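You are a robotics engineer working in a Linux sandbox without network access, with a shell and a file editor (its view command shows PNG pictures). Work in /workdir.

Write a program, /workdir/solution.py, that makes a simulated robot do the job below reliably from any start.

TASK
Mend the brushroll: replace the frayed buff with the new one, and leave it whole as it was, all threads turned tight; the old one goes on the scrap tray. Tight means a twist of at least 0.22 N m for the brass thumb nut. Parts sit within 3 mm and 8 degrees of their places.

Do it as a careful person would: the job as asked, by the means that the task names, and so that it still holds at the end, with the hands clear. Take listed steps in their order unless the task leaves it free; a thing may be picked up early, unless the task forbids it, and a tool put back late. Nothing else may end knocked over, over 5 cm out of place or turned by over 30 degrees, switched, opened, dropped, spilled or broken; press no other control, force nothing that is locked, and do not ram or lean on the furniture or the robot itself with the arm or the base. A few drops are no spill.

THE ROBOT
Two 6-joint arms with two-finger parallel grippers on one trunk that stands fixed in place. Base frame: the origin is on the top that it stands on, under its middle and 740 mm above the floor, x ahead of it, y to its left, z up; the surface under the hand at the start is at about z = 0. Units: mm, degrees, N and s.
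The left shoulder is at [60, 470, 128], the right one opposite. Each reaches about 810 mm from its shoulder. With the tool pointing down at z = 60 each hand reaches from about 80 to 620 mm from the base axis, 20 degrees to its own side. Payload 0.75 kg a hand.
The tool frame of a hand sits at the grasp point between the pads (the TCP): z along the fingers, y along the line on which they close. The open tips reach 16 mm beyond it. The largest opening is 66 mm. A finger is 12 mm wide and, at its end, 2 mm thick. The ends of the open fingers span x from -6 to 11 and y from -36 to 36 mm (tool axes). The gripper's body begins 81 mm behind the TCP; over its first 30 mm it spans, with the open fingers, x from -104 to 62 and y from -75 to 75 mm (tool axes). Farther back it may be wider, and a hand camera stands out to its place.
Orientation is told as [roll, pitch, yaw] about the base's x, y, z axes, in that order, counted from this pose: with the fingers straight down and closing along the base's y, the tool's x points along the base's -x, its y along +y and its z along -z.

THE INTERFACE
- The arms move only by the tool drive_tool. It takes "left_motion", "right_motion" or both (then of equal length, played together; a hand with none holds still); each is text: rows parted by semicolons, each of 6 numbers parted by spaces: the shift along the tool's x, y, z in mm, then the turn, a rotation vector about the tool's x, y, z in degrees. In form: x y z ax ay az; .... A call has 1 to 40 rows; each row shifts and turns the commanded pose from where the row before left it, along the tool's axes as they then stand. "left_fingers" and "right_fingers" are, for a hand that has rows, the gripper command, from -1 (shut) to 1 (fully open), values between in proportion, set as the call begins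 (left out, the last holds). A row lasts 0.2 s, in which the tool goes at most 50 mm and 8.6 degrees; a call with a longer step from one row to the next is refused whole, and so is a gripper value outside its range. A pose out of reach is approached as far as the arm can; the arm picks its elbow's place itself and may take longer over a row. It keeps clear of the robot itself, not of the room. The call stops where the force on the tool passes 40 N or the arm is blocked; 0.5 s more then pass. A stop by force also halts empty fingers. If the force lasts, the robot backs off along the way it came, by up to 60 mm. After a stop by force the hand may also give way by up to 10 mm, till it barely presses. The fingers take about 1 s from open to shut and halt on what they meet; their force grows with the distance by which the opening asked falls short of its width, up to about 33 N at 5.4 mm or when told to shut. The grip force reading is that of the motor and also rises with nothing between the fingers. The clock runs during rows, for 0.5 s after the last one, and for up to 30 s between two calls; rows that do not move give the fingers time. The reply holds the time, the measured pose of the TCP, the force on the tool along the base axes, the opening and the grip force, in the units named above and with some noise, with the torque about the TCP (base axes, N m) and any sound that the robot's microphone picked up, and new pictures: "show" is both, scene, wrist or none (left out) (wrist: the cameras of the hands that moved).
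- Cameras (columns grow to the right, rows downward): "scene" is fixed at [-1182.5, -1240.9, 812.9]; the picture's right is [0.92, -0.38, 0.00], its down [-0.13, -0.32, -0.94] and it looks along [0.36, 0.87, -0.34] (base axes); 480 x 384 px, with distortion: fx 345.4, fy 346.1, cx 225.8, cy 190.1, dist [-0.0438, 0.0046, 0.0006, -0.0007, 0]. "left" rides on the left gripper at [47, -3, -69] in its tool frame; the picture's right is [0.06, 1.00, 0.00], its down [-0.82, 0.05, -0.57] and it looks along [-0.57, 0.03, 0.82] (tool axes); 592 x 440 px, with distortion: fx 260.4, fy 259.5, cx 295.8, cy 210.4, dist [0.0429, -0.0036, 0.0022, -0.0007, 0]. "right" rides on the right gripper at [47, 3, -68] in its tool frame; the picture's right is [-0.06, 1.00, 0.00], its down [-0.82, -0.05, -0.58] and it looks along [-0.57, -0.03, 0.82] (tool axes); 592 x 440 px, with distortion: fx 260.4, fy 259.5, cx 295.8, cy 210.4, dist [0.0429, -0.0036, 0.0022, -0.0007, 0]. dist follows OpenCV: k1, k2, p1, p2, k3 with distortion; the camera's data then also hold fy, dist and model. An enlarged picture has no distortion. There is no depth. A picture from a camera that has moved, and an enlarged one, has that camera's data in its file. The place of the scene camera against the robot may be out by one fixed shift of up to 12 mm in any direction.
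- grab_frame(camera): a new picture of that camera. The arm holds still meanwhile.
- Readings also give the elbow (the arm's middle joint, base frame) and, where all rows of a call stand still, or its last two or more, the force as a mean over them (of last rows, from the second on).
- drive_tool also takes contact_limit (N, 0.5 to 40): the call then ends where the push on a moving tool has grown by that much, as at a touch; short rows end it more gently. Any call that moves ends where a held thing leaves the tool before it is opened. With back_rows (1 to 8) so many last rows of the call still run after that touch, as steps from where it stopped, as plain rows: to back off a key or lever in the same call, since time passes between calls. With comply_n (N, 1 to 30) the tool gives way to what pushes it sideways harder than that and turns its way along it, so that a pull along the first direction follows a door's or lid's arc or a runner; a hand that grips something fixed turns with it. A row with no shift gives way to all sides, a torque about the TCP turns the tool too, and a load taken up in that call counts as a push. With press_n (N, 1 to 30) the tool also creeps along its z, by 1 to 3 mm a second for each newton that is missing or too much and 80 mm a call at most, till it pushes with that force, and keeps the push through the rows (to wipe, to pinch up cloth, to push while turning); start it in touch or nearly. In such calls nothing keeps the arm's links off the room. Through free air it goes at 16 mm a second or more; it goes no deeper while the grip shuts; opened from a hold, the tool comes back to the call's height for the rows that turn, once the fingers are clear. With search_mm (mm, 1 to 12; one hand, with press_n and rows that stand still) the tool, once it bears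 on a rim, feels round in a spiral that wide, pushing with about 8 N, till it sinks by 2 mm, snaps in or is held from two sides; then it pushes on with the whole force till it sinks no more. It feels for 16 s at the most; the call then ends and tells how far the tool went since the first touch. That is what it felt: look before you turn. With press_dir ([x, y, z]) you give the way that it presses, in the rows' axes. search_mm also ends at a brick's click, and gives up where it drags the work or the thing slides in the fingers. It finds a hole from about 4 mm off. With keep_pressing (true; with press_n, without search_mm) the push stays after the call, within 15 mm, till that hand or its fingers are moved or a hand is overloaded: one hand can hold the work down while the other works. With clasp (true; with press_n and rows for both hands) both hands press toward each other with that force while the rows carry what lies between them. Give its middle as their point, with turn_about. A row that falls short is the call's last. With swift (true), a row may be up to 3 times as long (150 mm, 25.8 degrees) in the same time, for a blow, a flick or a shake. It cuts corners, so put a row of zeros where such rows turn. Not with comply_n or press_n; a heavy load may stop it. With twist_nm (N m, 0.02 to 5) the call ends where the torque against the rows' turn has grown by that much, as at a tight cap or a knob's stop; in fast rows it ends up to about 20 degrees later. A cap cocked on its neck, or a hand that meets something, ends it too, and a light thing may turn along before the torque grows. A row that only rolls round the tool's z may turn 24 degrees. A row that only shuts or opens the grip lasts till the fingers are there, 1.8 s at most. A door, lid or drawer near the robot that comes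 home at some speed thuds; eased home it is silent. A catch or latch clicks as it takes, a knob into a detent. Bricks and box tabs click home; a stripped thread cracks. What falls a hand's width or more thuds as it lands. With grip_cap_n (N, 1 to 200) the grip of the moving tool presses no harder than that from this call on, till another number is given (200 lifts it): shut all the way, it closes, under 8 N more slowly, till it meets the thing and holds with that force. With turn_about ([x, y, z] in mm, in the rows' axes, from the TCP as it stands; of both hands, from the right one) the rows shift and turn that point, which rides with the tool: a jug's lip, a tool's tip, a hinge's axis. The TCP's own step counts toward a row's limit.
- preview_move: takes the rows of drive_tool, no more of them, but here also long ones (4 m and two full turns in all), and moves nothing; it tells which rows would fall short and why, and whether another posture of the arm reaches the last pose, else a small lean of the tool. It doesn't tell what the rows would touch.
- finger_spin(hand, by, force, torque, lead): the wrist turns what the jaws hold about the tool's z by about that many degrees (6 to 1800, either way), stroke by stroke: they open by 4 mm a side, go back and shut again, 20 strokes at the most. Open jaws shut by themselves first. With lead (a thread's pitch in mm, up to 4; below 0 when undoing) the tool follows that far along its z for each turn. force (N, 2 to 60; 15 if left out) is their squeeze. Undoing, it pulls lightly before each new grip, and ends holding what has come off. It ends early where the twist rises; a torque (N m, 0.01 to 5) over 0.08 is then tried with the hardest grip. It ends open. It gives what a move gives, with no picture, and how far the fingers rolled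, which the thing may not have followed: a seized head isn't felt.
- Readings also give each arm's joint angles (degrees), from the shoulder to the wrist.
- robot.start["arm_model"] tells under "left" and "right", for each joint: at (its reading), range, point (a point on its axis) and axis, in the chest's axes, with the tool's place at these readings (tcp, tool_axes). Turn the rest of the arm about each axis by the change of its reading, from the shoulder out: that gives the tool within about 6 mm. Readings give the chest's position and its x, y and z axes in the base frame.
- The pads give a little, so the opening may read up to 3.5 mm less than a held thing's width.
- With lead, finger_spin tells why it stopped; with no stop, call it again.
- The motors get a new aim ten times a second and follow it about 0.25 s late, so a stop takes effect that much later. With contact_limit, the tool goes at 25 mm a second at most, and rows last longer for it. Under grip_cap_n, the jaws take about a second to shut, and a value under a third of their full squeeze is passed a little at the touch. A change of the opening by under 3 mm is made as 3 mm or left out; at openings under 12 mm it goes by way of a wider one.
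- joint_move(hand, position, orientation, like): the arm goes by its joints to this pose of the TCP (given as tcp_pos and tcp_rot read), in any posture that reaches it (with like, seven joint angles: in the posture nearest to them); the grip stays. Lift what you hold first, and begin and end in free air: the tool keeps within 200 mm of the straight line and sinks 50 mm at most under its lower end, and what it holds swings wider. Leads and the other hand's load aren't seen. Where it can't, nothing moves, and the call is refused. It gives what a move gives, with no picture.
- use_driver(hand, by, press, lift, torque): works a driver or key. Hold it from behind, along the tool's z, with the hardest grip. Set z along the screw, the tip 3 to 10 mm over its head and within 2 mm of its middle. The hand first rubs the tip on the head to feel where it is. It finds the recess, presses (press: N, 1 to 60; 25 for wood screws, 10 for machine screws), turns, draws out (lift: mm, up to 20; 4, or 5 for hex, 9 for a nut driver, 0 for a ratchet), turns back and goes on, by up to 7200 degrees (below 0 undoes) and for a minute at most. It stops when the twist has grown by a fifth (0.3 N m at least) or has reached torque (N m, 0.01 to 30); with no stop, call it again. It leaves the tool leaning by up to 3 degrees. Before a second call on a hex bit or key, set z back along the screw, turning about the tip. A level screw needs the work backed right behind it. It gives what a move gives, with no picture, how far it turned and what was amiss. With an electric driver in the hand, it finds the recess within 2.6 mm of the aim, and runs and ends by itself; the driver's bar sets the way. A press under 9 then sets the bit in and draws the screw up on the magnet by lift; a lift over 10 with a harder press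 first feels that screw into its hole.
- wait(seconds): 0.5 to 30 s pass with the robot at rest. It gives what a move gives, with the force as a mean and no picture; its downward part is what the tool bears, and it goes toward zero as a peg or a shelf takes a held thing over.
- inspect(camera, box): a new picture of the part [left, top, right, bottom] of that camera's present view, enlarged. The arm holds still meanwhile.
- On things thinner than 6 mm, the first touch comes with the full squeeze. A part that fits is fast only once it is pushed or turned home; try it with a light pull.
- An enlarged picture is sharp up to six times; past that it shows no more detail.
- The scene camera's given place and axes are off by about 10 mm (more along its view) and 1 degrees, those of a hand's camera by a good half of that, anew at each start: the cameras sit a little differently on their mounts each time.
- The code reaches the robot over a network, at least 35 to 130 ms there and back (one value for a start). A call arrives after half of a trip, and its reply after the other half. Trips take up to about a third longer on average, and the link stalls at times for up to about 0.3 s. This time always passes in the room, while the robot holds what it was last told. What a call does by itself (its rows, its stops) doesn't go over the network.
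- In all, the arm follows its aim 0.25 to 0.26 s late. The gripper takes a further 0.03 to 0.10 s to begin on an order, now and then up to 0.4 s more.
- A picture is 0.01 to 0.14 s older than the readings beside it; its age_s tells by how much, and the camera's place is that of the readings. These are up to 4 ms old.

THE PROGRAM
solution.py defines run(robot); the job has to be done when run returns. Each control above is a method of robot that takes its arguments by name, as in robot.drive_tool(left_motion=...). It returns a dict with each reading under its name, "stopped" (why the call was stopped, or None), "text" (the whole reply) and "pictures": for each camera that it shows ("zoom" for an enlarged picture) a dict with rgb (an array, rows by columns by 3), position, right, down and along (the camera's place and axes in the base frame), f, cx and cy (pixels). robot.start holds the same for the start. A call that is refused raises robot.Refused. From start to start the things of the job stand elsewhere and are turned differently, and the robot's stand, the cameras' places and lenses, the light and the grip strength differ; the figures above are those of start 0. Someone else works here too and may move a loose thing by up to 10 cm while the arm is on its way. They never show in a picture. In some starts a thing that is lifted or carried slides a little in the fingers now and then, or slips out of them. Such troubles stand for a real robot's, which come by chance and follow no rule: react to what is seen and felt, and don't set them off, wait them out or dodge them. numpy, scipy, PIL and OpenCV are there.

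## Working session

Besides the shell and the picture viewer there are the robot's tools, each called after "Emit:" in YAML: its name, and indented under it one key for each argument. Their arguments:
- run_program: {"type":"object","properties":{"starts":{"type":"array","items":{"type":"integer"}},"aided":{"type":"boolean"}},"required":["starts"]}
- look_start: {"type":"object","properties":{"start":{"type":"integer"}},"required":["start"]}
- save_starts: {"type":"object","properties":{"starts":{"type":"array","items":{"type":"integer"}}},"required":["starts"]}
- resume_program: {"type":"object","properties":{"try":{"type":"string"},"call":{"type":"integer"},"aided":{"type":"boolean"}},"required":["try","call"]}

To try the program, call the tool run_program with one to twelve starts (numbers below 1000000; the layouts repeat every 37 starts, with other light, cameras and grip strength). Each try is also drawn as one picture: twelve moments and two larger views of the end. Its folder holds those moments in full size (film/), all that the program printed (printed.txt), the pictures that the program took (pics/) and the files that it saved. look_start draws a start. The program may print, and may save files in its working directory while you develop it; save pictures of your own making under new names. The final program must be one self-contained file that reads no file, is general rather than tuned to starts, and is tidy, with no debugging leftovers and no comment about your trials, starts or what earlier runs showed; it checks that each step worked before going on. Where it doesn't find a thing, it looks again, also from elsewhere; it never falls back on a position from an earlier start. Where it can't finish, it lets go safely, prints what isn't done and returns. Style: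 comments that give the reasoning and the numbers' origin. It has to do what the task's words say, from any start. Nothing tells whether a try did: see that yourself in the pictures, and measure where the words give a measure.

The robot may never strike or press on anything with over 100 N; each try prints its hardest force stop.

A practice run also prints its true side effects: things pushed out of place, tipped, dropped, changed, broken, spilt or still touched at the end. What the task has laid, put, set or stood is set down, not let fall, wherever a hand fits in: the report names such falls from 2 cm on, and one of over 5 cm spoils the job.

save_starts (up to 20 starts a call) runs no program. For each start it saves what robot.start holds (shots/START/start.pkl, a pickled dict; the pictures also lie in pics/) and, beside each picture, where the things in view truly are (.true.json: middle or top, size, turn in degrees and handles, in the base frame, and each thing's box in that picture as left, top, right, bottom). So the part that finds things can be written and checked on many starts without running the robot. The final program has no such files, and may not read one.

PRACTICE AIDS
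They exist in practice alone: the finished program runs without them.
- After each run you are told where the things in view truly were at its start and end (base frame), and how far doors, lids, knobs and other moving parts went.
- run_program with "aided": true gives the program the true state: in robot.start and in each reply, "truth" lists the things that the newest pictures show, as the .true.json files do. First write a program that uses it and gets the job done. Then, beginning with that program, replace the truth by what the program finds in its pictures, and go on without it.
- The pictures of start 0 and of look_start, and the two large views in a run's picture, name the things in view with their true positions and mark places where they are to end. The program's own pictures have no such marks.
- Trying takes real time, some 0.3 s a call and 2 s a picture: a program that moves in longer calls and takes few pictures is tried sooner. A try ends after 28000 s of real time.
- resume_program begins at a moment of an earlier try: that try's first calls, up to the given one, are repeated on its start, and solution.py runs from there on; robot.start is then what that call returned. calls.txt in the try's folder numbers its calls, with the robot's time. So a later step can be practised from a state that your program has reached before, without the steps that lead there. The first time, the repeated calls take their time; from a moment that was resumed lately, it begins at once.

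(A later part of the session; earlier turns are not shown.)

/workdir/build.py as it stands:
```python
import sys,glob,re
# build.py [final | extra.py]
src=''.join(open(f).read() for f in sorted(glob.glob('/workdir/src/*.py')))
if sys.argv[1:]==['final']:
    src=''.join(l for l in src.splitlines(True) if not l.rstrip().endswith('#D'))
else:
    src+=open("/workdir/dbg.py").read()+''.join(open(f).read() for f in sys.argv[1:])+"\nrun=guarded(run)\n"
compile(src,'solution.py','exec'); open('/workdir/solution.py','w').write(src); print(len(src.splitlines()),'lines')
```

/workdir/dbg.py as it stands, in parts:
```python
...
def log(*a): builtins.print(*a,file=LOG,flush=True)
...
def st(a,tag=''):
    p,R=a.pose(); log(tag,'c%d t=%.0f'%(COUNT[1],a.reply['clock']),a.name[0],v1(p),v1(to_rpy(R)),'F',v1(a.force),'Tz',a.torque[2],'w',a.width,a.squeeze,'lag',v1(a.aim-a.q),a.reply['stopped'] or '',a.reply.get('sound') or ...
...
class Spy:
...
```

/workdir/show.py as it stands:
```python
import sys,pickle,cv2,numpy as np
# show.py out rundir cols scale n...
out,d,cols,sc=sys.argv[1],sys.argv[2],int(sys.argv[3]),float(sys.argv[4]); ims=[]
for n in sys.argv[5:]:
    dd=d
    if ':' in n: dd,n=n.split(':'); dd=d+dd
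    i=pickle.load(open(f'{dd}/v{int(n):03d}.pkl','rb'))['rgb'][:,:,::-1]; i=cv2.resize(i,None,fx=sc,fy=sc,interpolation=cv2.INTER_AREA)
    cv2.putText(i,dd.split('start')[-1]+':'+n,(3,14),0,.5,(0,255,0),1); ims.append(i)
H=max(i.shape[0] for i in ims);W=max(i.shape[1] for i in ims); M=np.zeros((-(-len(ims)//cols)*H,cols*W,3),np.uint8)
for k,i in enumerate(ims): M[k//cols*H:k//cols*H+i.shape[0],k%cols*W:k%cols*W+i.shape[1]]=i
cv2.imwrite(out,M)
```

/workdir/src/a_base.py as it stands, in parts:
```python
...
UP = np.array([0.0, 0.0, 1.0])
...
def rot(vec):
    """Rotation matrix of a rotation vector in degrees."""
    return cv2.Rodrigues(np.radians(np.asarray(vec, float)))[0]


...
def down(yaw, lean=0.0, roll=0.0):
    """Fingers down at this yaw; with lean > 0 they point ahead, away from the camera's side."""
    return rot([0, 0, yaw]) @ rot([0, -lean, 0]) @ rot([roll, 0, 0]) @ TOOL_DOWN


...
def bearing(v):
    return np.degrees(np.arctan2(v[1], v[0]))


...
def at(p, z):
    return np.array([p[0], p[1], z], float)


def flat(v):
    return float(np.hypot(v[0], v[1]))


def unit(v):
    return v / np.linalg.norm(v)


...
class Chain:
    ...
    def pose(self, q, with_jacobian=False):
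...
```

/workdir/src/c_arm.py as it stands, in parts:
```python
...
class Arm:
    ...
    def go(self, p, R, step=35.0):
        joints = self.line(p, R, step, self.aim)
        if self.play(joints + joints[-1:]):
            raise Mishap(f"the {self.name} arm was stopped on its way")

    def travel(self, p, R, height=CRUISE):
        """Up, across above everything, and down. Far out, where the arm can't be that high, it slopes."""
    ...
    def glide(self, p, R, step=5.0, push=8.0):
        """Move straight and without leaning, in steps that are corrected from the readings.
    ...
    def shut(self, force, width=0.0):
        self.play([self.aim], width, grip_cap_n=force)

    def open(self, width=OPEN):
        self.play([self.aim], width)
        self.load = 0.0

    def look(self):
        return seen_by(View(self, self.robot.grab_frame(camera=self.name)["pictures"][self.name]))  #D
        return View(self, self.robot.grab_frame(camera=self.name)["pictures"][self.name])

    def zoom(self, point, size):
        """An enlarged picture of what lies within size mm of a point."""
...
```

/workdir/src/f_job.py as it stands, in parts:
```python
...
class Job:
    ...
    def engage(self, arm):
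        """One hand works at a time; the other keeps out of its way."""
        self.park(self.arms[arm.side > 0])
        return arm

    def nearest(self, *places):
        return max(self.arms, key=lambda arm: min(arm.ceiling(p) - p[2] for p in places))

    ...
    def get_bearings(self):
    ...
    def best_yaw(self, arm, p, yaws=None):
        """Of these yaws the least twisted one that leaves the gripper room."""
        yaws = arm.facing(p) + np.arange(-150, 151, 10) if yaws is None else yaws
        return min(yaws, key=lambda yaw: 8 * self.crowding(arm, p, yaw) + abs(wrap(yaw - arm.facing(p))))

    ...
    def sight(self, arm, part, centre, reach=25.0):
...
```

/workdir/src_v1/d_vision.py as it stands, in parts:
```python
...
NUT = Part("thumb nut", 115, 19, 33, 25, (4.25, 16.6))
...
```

Emit:
run_program:
  starts: [0,2,22]
  aided: true

```text
start 0: the program ran to its end; ended at 124 s after 68 calls; force stops 0; side effects: none; picture: runs/025_start0/film.png
truly, at the start (base frame, mm): brushroll stand middle [241.0, 79.0, 65.0], turned -69.0 degrees; black bristle ring middle [241.0, 79.0, 40.0], turned -69.0 degrees; black bristle ring middle [241.0, 79.0, 58.0], turned -69.0 degrees; buff middle [254.0, 142.0, 11.0], turned -38.0 degrees; tan bristle ring middle [241.0, 79.0, 94.0], turned -69.0 degrees; clamping flange middle [241.0, 79.0, 109.0], turned -69.0 degrees; brass thumb nut middle [241.0, 79.0, 124.0], turned -69.0 degrees; frayed buff middle [241.0, 79.0, 76.0], turned -69.0 degrees; scrap tray middle [300.0, -162.0, 12.0], turned -137.0 degrees; forest cut-out middle [382.0, 408.0, 58.0], turned -93.0 degrees; brushroll leaflet middle [511.0, 105.0, 133.0], turned -97.0 degrees; fir cut-out middle [299.0, 442.0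, 59.0], turned -93.0 degrees; moose cut-out middle [211.0, 394.0, 41.0], turned -93.0 degrees; flameless candle middle [406.0, 577.0, 23.0], turned -93.0 degrees; gift box leaflet middle [513.0, -345.0, 133.0], turned 87.0 degrees; forest scene leaflet middle [561.0, 599.0, 133.0], turned -93.0 degrees
truly, at the end (base frame, mm): brushroll stand middle [242.0, 28.0, 74.0], turned -73.0 degrees; black bristle ring middle [243.0, 31.0, 50.0], turned -74.0 degrees; black bristle ring middle [243.0, 28.0, 67.0], turned -74.0 degrees; buff middle [265.0, 113.0, 10.0], turned -20.0 degrees; tan bristle ring middle [241.0, 23.0, 103.0], turned -74.0 degrees; clamping flange middle [240.0, 21.0, 118.0], turned -74.0 degrees; brass thumb nut middle [240.0, 19.0, 133.0], turned -73.0 degrees; frayed buff middle [242.0, 26.0, 85.0], turned -74.0 degrees; scrap tray middle [300.0, -162.0, 12.0], turned -137.0 degrees; brushroll leaflet middle [511.0, 105.0, 133.0], turned -97.0 degrees; shortbread middle [309.0, -489.0, 10.0], turned -8.0 degrees; gift box leaflet middle [513.0, -345.0, 133.0], turned 87.0 degrees; moose cut-out middle [211.0, 394.0, 41.0], turned -93.0 degrees; forest cut-out middle [382.0, 408.0, 58.0], turned -93.0 degrees; fir cut-out middle [299.0, 442.0, 59.0], turned -93.0 degrees

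start 2: the program ran to its end; ended at 120 s after 67 calls; force stops 0; side effects: none; picture: runs/025_start2/film.png
truly, at the start (base frame, mm): brushroll stand middle [341.0, 73.0, 66.0], turned -39.0 degrees; black bristle ring middle [341.0, 73.0, 41.0], turned -39.0 degrees; black bristle ring middle [341.0, 73.0, 59.0], turned -39.0 degrees; buff middle [285.0, 77.0, 11.0], turned -62.0 degrees; tan bristle ring middle [342.0, 73.0, 95.0], turned -39.0 degrees; clamping flange middle [342.0, 73.0, 110.0], turned -39.0 degrees; brass thumb nut middle [342.0, 73.0, 125.0], turned -39.0 degrees; frayed buff middle [342.0, 73.0, 77.0], turned -39.0 degrees; scrap tray middle [320.0, -180.0, 12.0], turned 179.0 degrees; moose cut-out middle [222.0, 358.0, 41.0], turned -89.0 degrees; brushroll leaflet middle [570.0, 125.0, 133.0], turned -89.0 degrees; fir cut-out middle [306.0, 412.0, 59.0], turned -89.0 degrees; forest cut-out middle [391.0, 384.0, 58.0], turned -89.0 degrees
truly, at the end (base frame, mm): brushroll stand middle [369.0, 57.0, 65.0], turned -37.0 degrees; black bristle ring middle [369.0, 57.0, 40.0], turned -36.0 degrees; black bristle ring middle [369.0, 57.0, 58.0], turned -36.0 degrees; buff middle [309.0, 59.0, 10.0], turned -64.0 degrees; tan bristle ring middle [369.0, 57.0, 94.0], turned -36.0 degrees; clamping flange middle [369.0, 57.0, 109.0], turned -36.0 degrees; brass thumb nut middle [369.0, 57.0, 124.0], turned -37.0 degrees; frayed buff middle [369.0, 57.0, 76.0], turned -36.0 degrees; scrap tray middle [320.0, -180.0, 12.0], turned 179.0 degrees; brushroll leaflet middle [570.0, 125.0, 133.0], turned -89.0 degrees; shortbread middle [385.0, -516.0, 10.0], turned -4.0 degrees; forest cut-out middle [391.0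, 384.0, 58.0], turned -89.0 degrees; moose cut-out middle [222.0, 358.0, 41.0], turned -89.0 degrees; fir cut-out middle [306.0, 412.0, 59.0], turned -89.0 degrees; gift box leaflet middle [578.0, -357.0, 133.0], turned 91.0 degrees; green gift box right front ear middle [706.0, -125.0, 2.0], turned to -0.0 degrees (shut 90.0, open 0.0)
truly, parts that move: green gift box right front ear turns from 90 (shut) to 0 (open) degrees: -0 at the start, -0 to -0 on the way, -0 at the end

start 22: the program ran to its end; ended at 128 s after 68 calls; force stops 0; side effects: none; picture: runs/025_start22/film.png
truly, at the start (base frame, mm): brushroll stand middle [251.0, 100.0, 67.0], turned -93.0 degrees; black bristle ring middle [250.0, 100.0, 42.0], turned -93.0 degrees; black bristle ring middle [251.0, 100.0, 60.0], turned -93.0 degrees; tan bristle ring middle [252.0, 100.0, 96.0], turned -93.0 degrees; clamping flange middle [252.0, 99.0, 111.0], turned -93.0 degrees; brass thumb nut middle [252.0, 99.0, 126.0], turned -93.0 degrees; frayed buff middle [251.0, 100.0, 78.0], turned -93.0 degrees; scrap tray middle [240.0, -256.0, 12.0], turned -41.0 degrees; brushroll leaflet middle [506.0, 110.0, 133.0], turned -98.0 degrees; forest cut-out middle [408.0, 401.0, 58.0], turned -96.0 degrees; fir cut-out middle [327.0, 440.0, 59.0], turned -96.0 degrees; moose cut-out middle [237.0, 398.0, 41.0], turned -96.0 degrees; gift box leaflet middle [492.0, -359.0, 133.0], turned 84.0 degrees; green gift box right front ear middle [651.0, -146.0, 2.0], turned to -0.0 degrees (shut 90.0, open 0.0); flameless candle middle [442.0, 568.0, 23.0], turned -96.0 degrees; green gift box right side middle [639.0, -248.0, 2.0], turned to 0.0 degrees (shut 90.0, open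 0.0)
truly, at the end (base frame, mm): brushroll stand middle [286.0, 69.0, 67.0], turned -93.0 degrees; black bristle ring middle [286.0, 69.0, 42.0], turned -94.0 degrees; black bristle ring middle [286.0, 69.0, 60.0], turned -94.0 degrees; tan bristle ring middle [287.0, 68.0, 96.0], turned -94.0 degrees; clamping flange middle [287.0, 68.0, 111.0], turned -94.0 degrees; brass thumb nut middle [287.0, 68.0, 126.0], turned -93.0 degrees; frayed buff middle [286.0, 69.0, 78.0], turned -94.0 degrees; scrap tray middle [240.0, -256.0, 12.0], turned -41.0 degrees; brushroll leaflet middle [506.0, 110.0, 133.0], turned -98.0 degrees; shortbread middle [280.0, -490.0, 10.0], turned -11.0 degrees; gift box leaflet middle [492.0, -359.0, 133.0], turned 84.0 degrees; forest cut-out middle [408.0, 401.0, 58.0], turned -96.0 degrees; fir cut-out middle [327.0, 440.0, 59.0], turned -96.0 degrees
truly, parts that move: green gift box right front ear turns from 90 (shut) to 0 (open) degrees: -0 at the start, -0 to -0 on the way, -0 at the end; green gift box right side turns from 90 (shut) to 0 (open) degrees: 0 at the start, 0 to 0 on the way, 0 at the end
```

```bash
cd /workdir && for s in 0 2; do ./lg 025_start$s 'glide\|settled\|TRUE [tcfs]\|TRUE brass' | sed -n '/=====/,$p'; done;  ./lg 025_start22 | grep "drag\|SEE\|==\|##"; python show.py m1.png runs/025_start 3 0.8 0:18 0:20 0:21 2:18 2:20 2:21 22:18 22:20 22:21
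```

```text
===== [18, 38]
held c47 t=91 l [237.4 83.4 64.5] [0.3 -0.1 -12.0] F [0.2 -0.3 7.4] Tz -0.03 w 52.9 18.4 
##### [18, 47]
 TRUE buff [254.0, 142.0, 10.0] -38.0 1
drag c48 t=94 l [237.5 83.0 64.5] [1.1 0.3 -11.7] F [-3.0 10.4 0.5] Tz -0.11 w 52.9 18.7 
 TRUE buff [255.0, 143.0, 10.0] -39.0 1
drag c49 t=96 l [237.8 82.7 64.2] [2.0 0.6 -11.4] F [-5.1 13.2 2.1] Tz -0.13 w 52.9 18.9 
drag c50 t=98 l [238.7 82.2 63.1] [3.2 1.1 -10.9] F [-7.1 22.7 8.1] Tz 0.09 w 53.3 19.0 
 TRUE brushroll stand [242.0, 76.0, 65.0] -70.0 0
 TRUE buff [257.0, 141.0, 10.0] -40.0 1
drag c51 t=100 l [240.6 79.1 62.6] [3.6 1.0 -10.5] F [-7.8 25.7 7.4] Tz 0.07 w 53.3 19.2 
 TRUE brushroll stand [244.0, 69.0, 65.0] -70.0 0
 TRUE buff [259.0, 134.0, 10.0] -41.0 1
drag c52 t=102 l [242.7 71.8 62.8] [3.3 0.6 -10.5] F [-4.0 21.5 4.8] Tz -0.05 w 53.3 19.6 
 TRUE brushroll stand [245.0, 63.0, 65.0] -71.0 0
 TRUE buff [261.0, 127.0, 10.0] -42.0 1
drag c53 t=105 l [244.3 65.3 62.8] [3.3 0.5 -10.2] F [-3.8 21.1 4.7] Tz 0.01 w 53.3 18.8 
 TRUE brushroll stand [245.0, 59.0, 65.0] -71.0 0
 TRUE buff [263.0, 124.0, 10.0] -42.0 3
drag c54 t=107 l [245.1 61.4 62.8] [3.5 0.5 -10.2] F [-2.4 21.8 2.5] Tz -0.05 w 53.3 19.1 
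 TRUE brushroll stand [246.0, 51.0, 65.0] -72.0 0
 TRUE buff [264.0, 116.0, 11.0] -44.0 4
drag c55 t=109 l [246.5 53.4 62.8] [3.2 0.2 -10.1] F [-1.8 19.6 1.1] Tz -0.05 w 52.9 18.3 
 TRUE brushroll stand [246.0, 45.0, 65.0] -73.0 0
 TRUE buff [265.0, 114.0, 11.0] -34.0 5
drag c56 t=111 l [247.4 46.9 62.9] [3.3 0.1 -9.8] F [-0.8 17.2 0.1] Tz -0.01 w 52.9 18.3 
 TRUE brushroll stand [246.0, 39.0, 65.0] -74.0 0
 TRUE buff [267.0, 112.0, 11.0] -27.0 5
drag c57 t=114 l [247.5 40.8 63.0] [3.1 -0.1 -9.7] F [-0.6 17.0 0.6] Tz -0.06 w 52.9 18.2 
 TRUE brushroll stand [246.0, 38.0, 65.0] -74.0 0
 TRUE brushroll stand [246.0, 37.0, 65.0] -74.0 0
 TRUE buff [267.0, 112.0, 11.0] -26.0 5
 TRUE brushroll stand [245.0, 35.0, 67.0] -74.0 2
 TRUE buff [267.0, 113.0, 10.0] -23.0 3
 TRUE brushroll stand [244.0, 33.0, 69.0] -73.0 4
 TRUE buff [266.0, 113.0, 10.0] -20.0 1
 TRUE brushroll stand [242.0, 28.0, 74.0] -73.0 8
 TRUE buff [265.0, 113.0, 10.0] -20.0 3
 TRUE buff [265.0, 113.0, 10.0] -20.0 2
===== [18, 38]
 TRUE brushroll stand [342.0, 74.0, 66.0] -39.0 1
held c46 t=88 l [344.9 72.4 65.0] [-0.1 -0.1 -94.2] F [0.9 -1.1 7.3] Tz -0.23 w 53.1 19.1 
##### [18, 46]
 TRUE buff [285.0, 77.0, 12.0] -62.0 6
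drag c47 t=91 l [345.5 72.3 65.0] [-0.6 0.6 -94.4] F [-6.6 5.0 -1.3] Tz 0.14 w 53.1 18.9 
 TRUE brushroll stand [342.0, 74.0, 65.0] -39.0 1
 TRUE buff [285.0, 77.0, 11.0] -63.0 5
drag c48 t=93 l [345.7 71.8 64.7] [-1.2 1.0 -94.5] F [-11.0 11.3 0.2] Tz 0.12 w 53.1 19.5 
 TRUE brushroll stand [342.0, 73.0, 65.0] -39.0 0
 TRUE buff [285.0, 77.0, 10.0] -63.0 3
drag c49 t=96 l [345.6 71.1 63.6] [-1.8 1.5 -95.2] F [-13.8 13.8 2.9] Tz 0.12 w 53.1 19.5 
 TRUE brushroll stand [343.0, 72.0, 65.0] -38.0 0
 TRUE buff [285.0, 75.0, 10.0] -63.0 1
drag c50 t=98 l [346.7 69.0 63.0] [-2.6 1.9 -95.6] F [-18.8 16.6 2.9] Tz 0.06 w 53.2 19.7 
 TRUE brushroll stand [345.0, 70.0, 65.0] -38.0 0
 TRUE buff [287.0, 73.0, 10.0] -63.0 1
drag c51 t=100 l [349.1 66.1 62.6] [-2.7 1.6 -96.1] F [-18.5 16.8 5.7] Tz 0.06 w 53.2 19.5 
 TRUE brushroll stand [350.0, 67.0, 65.0] -38.0 0
 TRUE buff [292.0, 69.0, 10.0] -63.0 1
drag c52 t=102 l [353.8 62.2 62.5] [-2.7 1.3 -96.1] F [-17.4 14.8 1.9] Tz 0.09 w 53.2 19.3 
 TRUE brushroll stand [353.0, 64.0, 65.0] -38.0 0
 TRUE buff [295.0, 66.0, 10.0] -63.0 1
drag c53 t=104 l [357.2 59.7 62.6] [-2.8 1.3 -96.3] F [-19.1 14.5 2.6] Tz 0.18 w 53.2 20.0 
 TRUE brushroll stand [359.0, 61.0, 65.0] -37.0 0
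 TRUE buff [301.0, 63.0, 10.0] -63.0 1
drag c54 t=106 l [363.5 56.2 62.9] [-2.7 0.8 -96.3] F [-17.7 11.3 2.0] Tz 0.08 w 53.1 19.5 
 TRUE brushroll stand [364.0, 59.0, 65.0] -37.0 0
 TRUE buff [305.0, 61.0, 10.0] -63.0 1
drag c55 t=108 l [367.6 53.5 62.7] [-3.0 0.8 -96.9] F [-20.2 12.4 0.4] Tz 0.16 w 53.2 19.8 
 TRUE brushroll stand [368.0, 57.0, 65.0] -37.0 0
 TRUE buff [309.0, 59.0, 10.0] -64.0 1
drag c56 t=111 l [372.3 52.1 62.8] [-3.2 0.6 -97.0] F [-18.7 12.4 0.2] Tz 0.15 w 53.1 19.6 
 TRUE brushroll stand [369.0, 57.0, 65.0] -37.0 0
 SEE sight v017 thumb nut [247.4 97.4 135.8] n [ 0.02 -0.01 1. ] share 0.92 score 0.83 side 20.8
===== [18, 38]
##### [18, 47]
drag c48 t=96 l [245.7 98.0 63.5] [-1.1 0.8 -116.7] F [-7.3 8.5 1.1] Tz 0.09 w 52.6 19.4 
drag c49 t=99 l [246.5 97.5 63.2] [-1.6 1.2 -117.1] F [-10.3 12.3 1.9] Tz 0.19 w 52.6 19.3 
drag c50 t=101 l [247.6 95.9 62.9] [-2.4 1.7 -117.5] F [-13.3 16.1 5.5] Tz 0.15 w 52.6 19.7 
drag c51 t=103 l [252.0 91.4 62.6] [-2.4 1.3 -117.7] F [-10.7 11.6 1.3] Tz 0.23 w 52.6 19.6 
drag c52 t=106 l [256.4 87.3 62.6] [-2.4 1.2 -117.9] F [-13.5 12.0 2.7] Tz 0.21 w 52.6 19.5 
drag c53 t=108 l [259.5 84.1 62.4] [-2.5 1.2 -118.0] F [-14.0 15.1 2.7] Tz 0.18 w 52.6 19.3 
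drag c54 t=110 l [265.4 79.2 62.7] [-2.4 1.0 -118.2] F [-13.2 10.8 0.4] Tz 0.25 w 52.6 19.0 
drag c55 t=112 l [269.3 76.1 62.9] [-2.5 1.3 -118.3] F [-13.4 12.7 0.2] Tz 0.14 w 52.6 19.4 
drag c56 t=115 l [274.2 72.1 62.6] [-2.5 1.2 -118.3] F [-14.2 13.0 -0.3] Tz 0.22 w 52.6 19.5 
drag c57 t=117 l [280.7 68.1 62.8] [-2.3 1.1 -118.4] F [-12.9 10.6 -2.3] Tz 0.16 w 52.6 19.2 
```

View /workdir/m1.png

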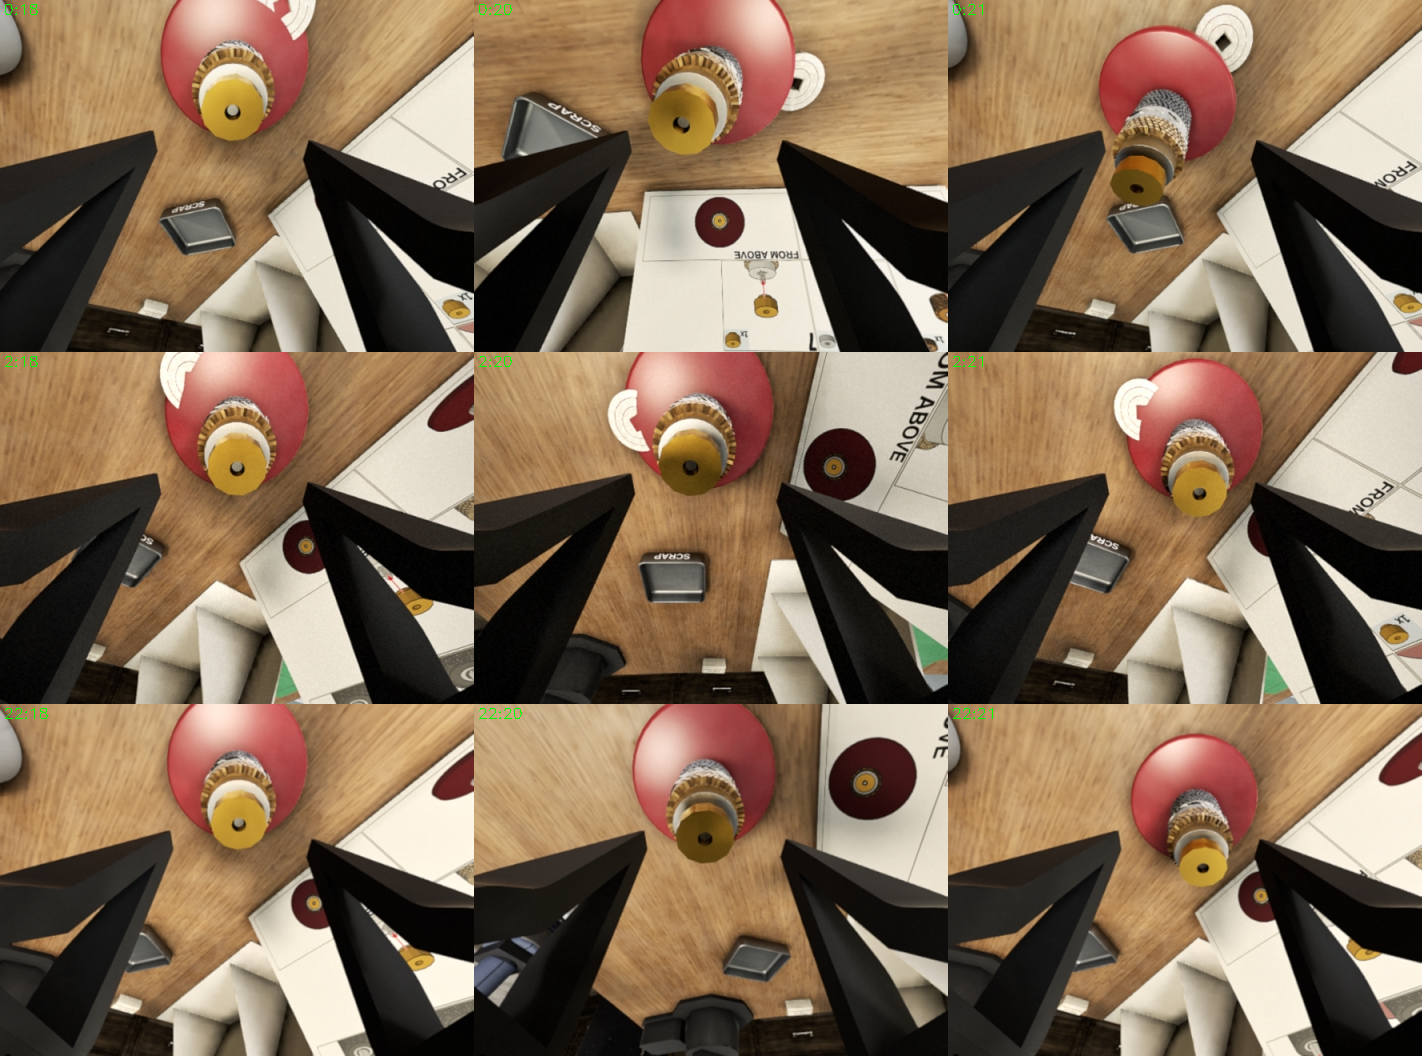

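```bash
cd /workdir && cat > e14.py <<'E'
DIRS={(241,79):(13,63),(341,73):(-56,4),(251,100):(-2,1),(226,92):(10,-38),(188,-56):(40,78)}
def run(robot):
    robot=Spy(robot); j=Job(robot); j.get_bearings()
    a=j.engage(j.nearest(j.axis)); b=j.arms[a.side>0]
    c=robot.last['brushroll stand'][0]; d=unit(np.r_[min(DIRS.items(),key=lambda kv:flat(np.array(kv[0])-c[:2]))[1],0])
    f=j.sight(a,NUT,at(j.axis,NUT.top),30); ax=at(f.centre,0); a.look()
    log('=====',COUNT)
    w=unit(at(b.shoulder,0)-ax); b.travel(at(ax+230*w,70),down(bearing(-w),35)); 
    yaw=j.best_yaw(a,at(ax,100),bearing(d)+np.array([90,270])); R=down(yaw)
    a.travel(at(ax,160),R); a.glide(at(ax,100),R,15); a.shut(25); st(a,'held')
    log('#####',COUNT)
    piv=ax-72*d
    for th in (5,10,15,20,25,30,20,15,10,5,0):
        T=rot(np.cross(d,UP)*th); a.go(piv+T@(at(ax,100)-piv),T@R,2.0); st(a,'tip %d'%th); b.zoom(at(ax,40),130)
        if th in (15,30,0): a.look()
    a.open(); a.glide(at(a.pose()[0],170),R,20); a.look()
E
python build.py e14.py
```

```text
1066 lines
```

Emit:
run_program:
  starts: [22,30,0]
  aided: true

```text
start 22: the program ran to its end; ended at 126 s after 78 calls; force stops 0; side effects: none; picture: runs/026_start22/film.png
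truly, at the start (base frame, mm): brushroll stand middle [251.0, 100.0, 67.0], turned -93.0 degrees; black bristle ring middle [250.0, 100.0, 42.0], turned -93.0 degrees; black bristle ring middle [251.0, 100.0, 60.0], turned -93.0 degrees; tan bristle ring middle [252.0, 100.0, 96.0], turned -93.0 degrees; clamping flange middle [252.0, 99.0, 111.0], turned -93.0 degrees; brass thumb nut middle [252.0, 99.0, 126.0], turned -93.0 degrees; frayed buff middle [251.0, 100.0, 78.0], turned -93.0 degrees; scrap tray middle [240.0, -256.0, 12.0], turned -41.0 degrees; brushroll leaflet middle [506.0, 110.0, 133.0], turned -98.0 degrees; forest cut-out middle [408.0, 401.0, 58.0], turned -96.0 degrees; fir cut-out middle [327.0, 440.0, 59.0], turned -96.0 degrees; moose cut-out middle [237.0, 398.0, 41.0], turned -96.0 degrees; gift box leaflet middle [492.0, -359.0, 133.0], turned 84.0 degrees; green gift box right front ear middle [651.0, -146.0, 2.0], turned to -0.0 degrees (shut 90.0, open 0.0); flameless candle middle [442.0, 568.0, 23.0], turned -96.0 degrees; green gift box right side middle [639.0, -248.0, 2.0], turned to 0.0 degrees (shut 90.0, open 0.0)
truly, at the end (base frame, mm): brushroll stand middle [252.0, 99.0, 67.0], turned -93.0 degrees; black bristle ring middle [251.0, 99.0, 42.0], turned -93.0 degrees; black bristle ring middle [251.0, 99.0, 60.0], turned -93.0 degrees; tan bristle ring middle [253.0, 98.0, 96.0], turned -93.0 degrees; clamping flange middle [253.0, 98.0, 111.0], turned -93.0 degrees; brass thumb nut middle [253.0, 98.0, 126.0], turned -93.0 degrees; frayed buff middle [252.0, 99.0, 78.0], turned -93.0 degrees; scrap tray middle [240.0, -256.0, 12.0], turned -41.0 degrees; brushroll leaflet middle [506.0, 110.0, 133.0], turned -98.0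 degrees; moose cut-out middle [237.0, 398.0, 41.0], turned -96.0 degrees; forest cut-out middle [408.0, 401.0, 58.0], turned -96.0 degrees; fir cut-out middle [327.0, 440.0, 59.0], turned -96.0 degrees; shortbread middle [280.0, -490.0, 10.0], turned -11.0 degrees; gift box leaflet middle [492.0, -359.0, 133.0], turned 84.0 degrees
truly, parts that move: green gift box right front ear turns from 90 (shut) to 0 (open) degrees: -0 at the start, -0 to -0 on the way, -0 at the end; green gift box right side turns from 90 (shut) to 0 (open) degrees: 0 at the start, 0 to 0 on the way, 0 at the end

start 30: the program ran to its end; ended at 123 s after 78 calls; force stops 0; side effects: none; picture: runs/026_start30/film.png
truly, at the start (base frame, mm): brushroll stand middle [226.0, 92.0, 67.0], turned -63.0 degrees; black bristle ring middle [226.0, 91.0, 43.0], turned -63.0 degrees; black bristle ring middle [226.0, 91.0, 61.0], turned -63.0 degrees; buff middle [236.0, 54.0, 12.0], turned -90.0 degrees; tan bristle ring middle [225.0, 93.0, 96.0], turned -63.0 degrees; clamping flange middle [225.0, 93.0, 111.0], turned -63.0 degrees; brass thumb nut middle [225.0, 94.0, 127.0], turned -63.0 degrees; frayed buff middle [225.0, 92.0, 79.0], turned -63.0 degrees; scrap tray middle [142.0, -122.0, 12.0], turned -20.0 degrees; forest cut-out middle [383.0, 333.0, 58.0], turned -90.0 degrees; fir cut-out middle [298.0, 363.0, 59.0], turned -90.0 degrees; brushroll leaflet middle [513.0, 48.0, 133.0], turned -91.0 degrees; flameless candle middle [398.0, 503.0, 23.0], turned -90.0 degrees; slotted scene base middle [268.0, 533.0, 15.0], turned -90.0 degrees; forest scene leaflet middle [552.0, 533.0, 133.0], turned -90.0 degrees
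truly, at the end (base frame, mm): brushroll stand middle [221.0, 106.0, 67.0], turned -65.0 degrees; black bristle ring middle [221.0, 105.0, 43.0], turned -65.0 degrees; black bristle ring middle [221.0, 105.0, 61.0], turned -65.0 degrees; buff middle [232.0, 63.0, 12.0], turned -93.0 degrees; tan bristle ring middle [221.0, 106.0, 97.0], turned -66.0 degrees; clamping flange middle [221.0, 107.0, 111.0], turned -66.0 degrees; brass thumb nut middle [221.0, 108.0, 127.0], turned -65.0 degrees; frayed buff middle [221.0, 106.0, 79.0], turned -66.0 degrees; scrap tray middle [142.0, -122.0, 12.0], turned -20.0 degrees; moose cut-out middle [213.0, 311.0, 41.0], turned -90.0 degrees; brushroll leaflet middle [513.0, 48.0, 133.0], turned -91.0 degrees; fir cut-out middle [298.0, 363.0, 59.0], turned -90.0 degrees; forest cut-out middle [383.0, 333.0, 58.0], turned -90.0 degrees

start 0: the program ran to its end; ended at 123 s after 78 calls; force stops 0; side effects: none; picture: runs/026_start0/film.png
truly, at the start (base frame, mm): brushroll stand middle [241.0, 79.0, 65.0], turned -69.0 degrees; black bristle ring middle [241.0, 79.0, 40.0], turned -69.0 degrees; black bristle ring middle [241.0, 79.0, 58.0], turned -69.0 degrees; buff middle [254.0, 142.0, 11.0], turned -38.0 degrees; tan bristle ring middle [241.0, 79.0, 94.0], turned -69.0 degrees; clamping flange middle [241.0, 79.0, 109.0], turned -69.0 degrees; brass thumb nut middle [241.0, 79.0, 124.0], turned -69.0 degrees; frayed buff middle [241.0, 79.0, 76.0], turned -69.0 degrees; scrap tray middle [300.0, -162.0, 12.0], turned -137.0 degrees; forest cut-out middle [382.0, 408.0, 58.0], turned -93.0 degrees; brushroll leaflet middle [511.0, 105.0, 133.0], turned -97.0 degrees; fir cut-out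 middle [299.0, 442.0, 59.0], turned -93.0 degrees; moose cut-out middle [211.0, 394.0, 41.0], turned -93.0 degrees; flameless candle middle [406.0, 577.0, 23.0], turned -93.0 degrees; gift box leaflet middle [513.0, -345.0, 133.0], turned 87.0 degrees; forest scene leaflet middle [561.0, 599.0, 133.0], turned -93.0 degrees
truly, at the end (base frame, mm): brushroll stand middle [242.0, 75.0, 65.0], turned -70.0 degrees; black bristle ring middle [242.0, 75.0, 41.0], turned -70.0 degrees; black bristle ring middle [242.0, 75.0, 59.0], turned -70.0 degrees; buff middle [258.0, 151.0, 11.0], turned -20.0 degrees; tan bristle ring middle [242.0, 74.0, 95.0], turned -70.0 degrees; clamping flange middle [241.0, 74.0, 110.0], turned -70.0 degrees; brass thumb nut middle [242.0, 74.0, 125.0], turned -70.0 degrees; frayed buff middle [242.0, 75.0, 77.0], turned -70.0 degrees; scrap tray middle [300.0, -162.0, 12.0], turned -137.0 degrees; brushroll leaflet middle [511.0, 105.0, 133.0], turned -97.0 degrees; moose cut-out middle [211.0, 394.0, 41.0], turned -93.0 degrees; shortbread middle [309.0, -489.0, 10.0], turned -8.0 degrees; forest cut-out middle [382.0, 408.0, 58.0], turned -93.0 degrees; fir cut-out middle [299.0, 442.0, 59.0], turned -93.0 degrees; gift box leaflet middle [513.0, -345.0, 133.0], turned 87.0 degrees
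```

```bash
cd /workdir && for s in 22 30 0; do ./lg 026_start$s 'glide\|settled\|TRUE [tcfs]\|TRUE brass' | sed -n '/#####/,$p' | sed 's/ t=.* F / F /; s/Tz.*//; s/TRUE//; s/brushroll //; s/\.0//g' | tr '\n' ' ' | sed 's/\(tip [0-9]* c[0-9]* F \[[^]]*\]\)/\1\n/g'; echo; done; python show.py m1.png runs/026_start 4 0.6 22:21 22:25 22:26 22:33 30:21 30:25 30:26 30:33 0:21 0:25 0:26 0:33
```

```text
##### [18, 46]   stand [252, 99, 67] -93 2 tip 5 c47 F [-6.3 7.5 -5.4]
    stand [257, 96, 73] -93 7 tip 10 c49 F [-7.5 8.5 -5.9]
    stand [262, 92, 78] -94 12 tip 15 c51 F [-8 8.7 -7]
    stand [268, 88, 82] -95 17 tip 20 c54 F [-9.7 9.6 -4.6]
    stand [275, 84, 86] -96 23 tip 25 c56 F [-10.3 11.4 -5.7]
    stand [282, 80, 90] -98 28 tip 30 c58 F [-10.8 12.3 -5.1]
    stand [270, 87, 83] -96 18 tip 20 c61 F [-4.2 0.5 3.3]
    stand [264, 92, 79] -95 13 tip 15 c63 F [-4.3 3.6 3.1]
    stand [258, 96, 74] -94 8 tip 10 c66 F [-5 4.2 2.7]
    stand [253, 99, 68] -93 3 tip 5 c68 F [-6 5.4 2.9]
    stand [252, 99, 67] -93 2 tip 0 c70 F [-1 -2.4 4.3]
  
##### [18, 46]   stand [224, 95, 69] -63 4   buff [235, 55, 15] -91 9 tip 5 c47 F [5.2 -13.1 -4.6]
    stand [223, 101, 74] -63 9   buff [235, 56, 24] -91 14 tip 10 c49 F [4.9 -13.7 -4.9]
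    stand [220, 108, 79] -63 14   buff [233, 60, 34] -92 19 tip 15 c51 F [5.6 -13.7 -6.5]
    stand [218, 116, 84] -63 19   buff [233, 64, 42] -92 24 tip 20 c54 F [5.8 -13.7 -7.9]
    stand [215, 126, 87] -63 24   buff [231, 70, 51] -93 29 tip 25 c56 F [3.2 -12.7 -7.4]
    stand [213, 135, 90] -62 29   buff [229, 76, 59] -94 34 tip 30 c58 F [4.1 -13.3 -8.4]
    stand [216, 125, 83] -63 18   buff [231, 71, 42] -92 23 tip 20 c61 F [-0.2 -4.4 -11.3]
    stand [218, 117, 78] -63 13   buff [232, 67, 32] -92 18 tip 15 c63 F [-0.2 -2.3 -8.5]
    stand [219, 111, 73] -64 8   buff [232, 65, 22] -91 13 tip 10 c66 F [-0.9 -2 -11.1]
    stand [221, 105, 67] -64 2   buff [233, 63, 12] -91 7 tip 5 c68 F [-1.5 -0.3 -9.3]
    stand [224, 101, 68] -64 3   buff [233, 63, 10] -91 3 tip 0 c70 F [-4.4 9.5 3.7]
    stand [222, 105, 67] -65 2   buff [233, 63, 12] -92 7   stand [221, 106, 67] -65 2   buff [232, 63, 12] -93 7 
##### [18, 45] tip 5 c46 F [-1.8 8.8 -7.4]
    stand [240, 73, 71] -69 5   buff [255, 141, 22] -39 6 tip 10 c48 F [-4.8 13.6 -4.7]
    stand [239, 67, 76] -69 10   buff [255, 139, 34] -39 11 tip 15 c50 F [-3.2 12.6 -6.6]
    stand [239, 59, 81] -68 15   buff [254, 136, 46] -38 16 tip 20 c53 F [-3 15 -7.5]
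    stand [238, 51, 86] -67 21   buff [252, 131, 59] -37 22 tip 25 c55 F [-4.6 16 -4.8]
    stand [236, 43, 89] -65 26   buff [250, 126, 69] -35 27 tip 30 c57 F [-4.1 18.4 -4.4]
    stand [240, 57, 82] -67 17   buff [253, 136, 49] -37 18 tip 20 c60 F [1.1 3.3 3.6]
    stand [241, 64, 78] -68 12   buff [254, 139, 38] -38 16 tip 15 c62 F [0.7 3.7 3.1]
    buff [254, 140, 38] -38 16   stand [242, 70, 72] -68 7   buff [255, 144, 27] -36 11 tip 10 c65 F [1.1 4.5 0.9]
    buff [255, 144, 27] -35 11   stand [242, 77, 66] -70 1   buff [258, 149, 13] -28 5 tip 5 c67 F [-0.2 4.8 -1.8]
    buff [258, 149, 13] -28 6   stand [242, 76, 65] -70 0   buff [258, 151, 11] -20 5 tip 0 c69 F [0.3 -5.8 3.8]
    stand [242, 75, 65] -70 1   buff [258, 151, 11] -20 4 
```

View /workdir/m1.png

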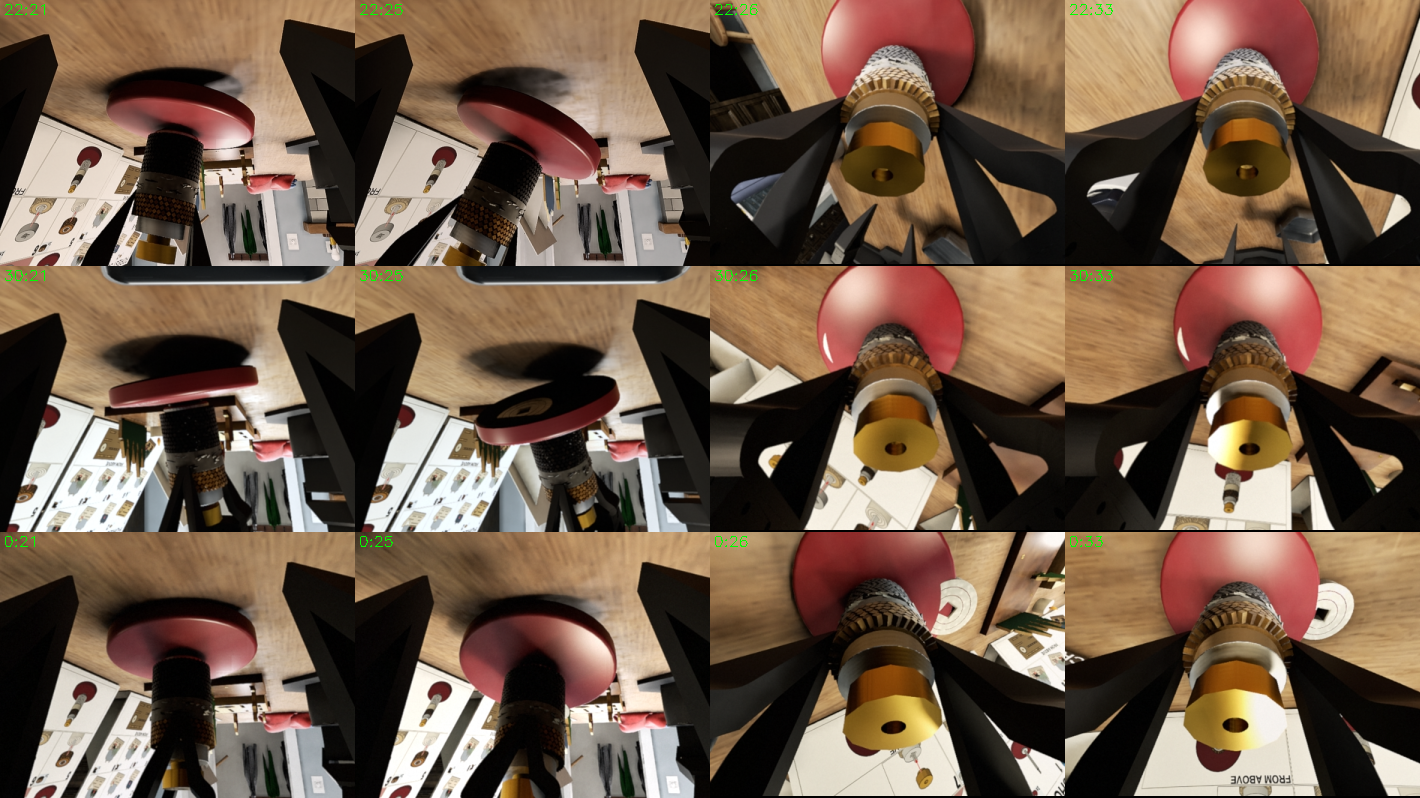

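```bash
cd /workdir && cat > e15.py <<'E'
DIRS={(241,79):(13,63),(341,73):(-56,4),(251,100):(-2,1),(226,92):(10,-38),(188,-56):(40,78)}
import os
def rel(robot):
    s=robot.last['brushroll stand']; b=robot.last.get('buff')
    return (s, b, round(flat(np.array(s[0])-b[0]),1) if b else None)
def run(robot):
    robot=Spy(robot); j=Job(robot); j.get_bearings()
    a=j.engage(j.nearest(j.axis)); b=j.arms[a.side>0]
    c=robot.last['brushroll stand'][0]; d=unit(np.r_[min(DIRS.items(),key=lambda kv:flat(np.array(kv[0])-c[:2]))[1],0])
    f=j.sight(a,NUT,at(j.axis,NUT.top),30); ax=at(f.centre,0); a.look()
    log('=====',COUNT)
    yaw=j.best_yaw(a,at(ax,100),bearing(d)+np.array([90,270])); R=down(yaw)
    a.travel(at(ax,160),R); a.glide(at(ax,66),R,15); a.shut(20); st(a,'held')
    log('#####',COUNT)
    a.go(at(ax,66)-d*12,R,1.0)
    for k in range(1,16):
        a.go(at(ax,66)-d*(12+k*4),R,0.025); st(a,'drag'); a.look(); log('REL',*rel(robot))
    a.open(); a.glide(at(a.pose()[0],170),R,20); a.look(); log('REL',*rel(robot))
E
(echo "REPLAY=('026_start30',38)"; cat e15.py) > e.py; python build.py e.py; grep ==== runs/026_start30/log.txt
```

```text
1069 lines
===== [18, 38]
```

Emit:
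resume_program:
  try: "026_start30"
  call: 38
  aided: true

```text
start 30: the program ran to its end; ended at 645 s after 105 calls; force stops 0; side effects: roll tan is still touched; picture: runs/027_start30/film.png
truly, at the start (base frame, mm): brushroll stand middle [226.0, 92.0, 67.0], turned -63.0 degrees; black bristle ring middle [226.0, 91.0, 43.0], turned -63.0 degrees; black bristle ring middle [226.0, 91.0, 61.0], turned -63.0 degrees; buff middle [236.0, 54.0, 12.0], turned -90.0 degrees; tan bristle ring middle [225.0, 93.0, 96.0], turned -63.0 degrees; clamping flange middle [225.0, 93.0, 111.0], turned -63.0 degrees; brass thumb nut middle [225.0, 94.0, 127.0], turned -63.0 degrees; frayed buff middle [225.0, 92.0, 79.0], turned -63.0 degrees; scrap tray middle [142.0, -122.0, 12.0], turned -20.0 degrees; forest cut-out middle [383.0, 333.0, 58.0], turned -90.0 degrees; fir cut-out middle [298.0, 363.0, 59.0], turned -90.0 degrees; brushroll leaflet middle [513.0, 48.0, 133.0], turned -91.0 degrees; flameless candle middle [398.0, 503.0, 23.0], turned -90.0 degrees; slotted scene base middle [268.0, 533.0, 15.0], turned -90.0 degrees; forest scene leaflet middle [552.0, 533.0, 133.0], turned -90.0 degrees
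truly, at the end (base frame, mm): brushroll stand middle [245.0, 60.0, 73.0], turned -56.0 degrees; black bristle ring middle [245.0, 57.0, 48.0], turned -56.0 degrees; black bristle ring middle [245.0, 58.0, 66.0], turned -57.0 degrees; buff middle [247.0, -35.0, 7.0], turned -91.0 degrees; tan bristle ring middle [246.0, 62.0, 101.0], turned -56.0 degrees; clamping flange middle [247.0, 64.0, 116.0], turned -56.0 degrees; brass thumb nut middle [247.0, 66.0, 132.0], turned -73.0 degrees; frayed buff middle [246.0, 60.0, 84.0], turned -56.0 degrees; scrap tray middle [142.0, -122.0, 12.0], turned -20.0 degrees; brushroll leaflet middle [513.0, 48.0, 133.0], turned -91.0 degrees; moose cut-out middle [213.0, 311.0, 41.0], turned -90.0 degrees; fir cut-out middle [298.0, 363.0, 59.0], turned -90.0 degrees; forest cut-out middle [383.0, 333.0, 58.0], turned -90.0 degrees; shortbread middle [355.0, -567.0, 10.0], turned -5.0 degrees; gift box leaflet middle [552.0, -412.0, 133.0], turned 90.0 degrees
```

```bash
cd /workdir && ./lg 027_start30 | sed -n '/#####/,$p' | sed 's/Tz.*//; s/\.0//g' | paste - - 
```

```text
##### [18, 47]	drag c53 t=144 l [216.5 108.4 63.5] [1.1 -0.1 14.8] F [-2.4 5.5 3.7] 
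REL ([221, 108, 67], -63, 1) ([233, 64, 11], -91, 7) 45.6	drag c59 t=180 l [225 109.8 64.6] [0.5 -0.7 15.4] F [1.2 4.5 5.2] 
REL ([230, 110, 69], -58, 3) ([241, 63, 10], -86, 3) 48.3	drag c65 t=215 l [225.1 105 74.1] [-1.1 -0.6 15.5] F [-0.9 3.8 9.7] 
REL ([231, 106, 78], -56, 6) ([242, 58, 8], -84, 0) 49.2	drag c71 t=251 l [225.1 105 73.1] [-1 -0.6 15.5] F [-0.4 3.7 8.5] 
REL ([232, 107, 77], -55, 8) ([242, 53, 8], -85, 0) 54.9	drag c77 t=286 l [224.9 104.9 72.6] [-1 -0.6 15.6] F [-0.7 4.2 7.8] 
REL ([232, 106, 77], -54, 8) ([241, 49, 8], -86, 0) 57.7	drag c83 t=322 l [225.2 104.8 72] [-0.9 -0.6 15.6] F [0.2 2.8 5.8] 
REL ([232, 106, 76], -54, 8) ([241, 44, 8], -88, 0) 62.6	drag c89 t=357 l [225 104.5 71.4] [-0.9 -0.6 15.6] F [-1.1 3.7 5.5] 
REL ([232, 106, 76], -53, 9) ([240, 39, 9], -90, 0) 67.5	drag c95 t=392 l [225 104.4 70.8] [-0.9 -0.6 15.7] F [0 2.5 3.5] 
REL ([232, 106, 75], -53, 9) ([239, 34, 9], -91, 0) 72.3	drag c101 t=428 l [224.8 104.3 70.5] [-0.9 -0.6 15.6] F [0.1 1.7 2] 
REL ([232, 106, 75], -53, 9) ([239, 30, 9], -92, 0) 76.3	drag c107 t=463 l [224.8 104.5 70.4] [-0.9 -0.6 15.5] F [1.1 0.7 3.6] 
REL ([232, 106, 74], -53, 9) ([239, 26, 9], -91, 0) 80.3	drag c113 t=499 l [224.7 104.5 70.1] [-0.8 -0.6 15.5] F [-0.1 0.5 1.1] 
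REL ([232, 106, 74], -53, 8) ([239, 22, 9], -91, 0) 84.3	drag c119 t=534 l [224.5 104.5 69.9] [-0.8 -0.6 15.5] F [0.6 1.2 2.1] 
REL ([232, 106, 74], -53, 8) ([239, 18, 9], -90, 0) 88.3	drag c125 t=570 l [224.3 104.6 69.7] [-0.7 -0.7 15.4] F [0 0.2 0.6] 
REL ([231, 106, 74], -53, 8) ([239, 15, 9], -90, 0) 91.4	drag c131 t=605 l [224 104.7 69.4] [-0.6 -0.7 15.4] F [1.2 0.3 1.3] 
REL ([231, 106, 74], -54, 8) ([239, 12, 9], -89, 0) 94.3	drag c137 t=640 l [223.6 104.6 69.3] [-0.6 -0.6 15.3] F [1.3 -1.3 2.4] 
REL ([231, 106, 73], -54, 8) ([239, 9, 9], -88, 0) 97.3	REL ([245, 60, 73], -56, 7) ([247, -35, 7], -91, 1) 95
```

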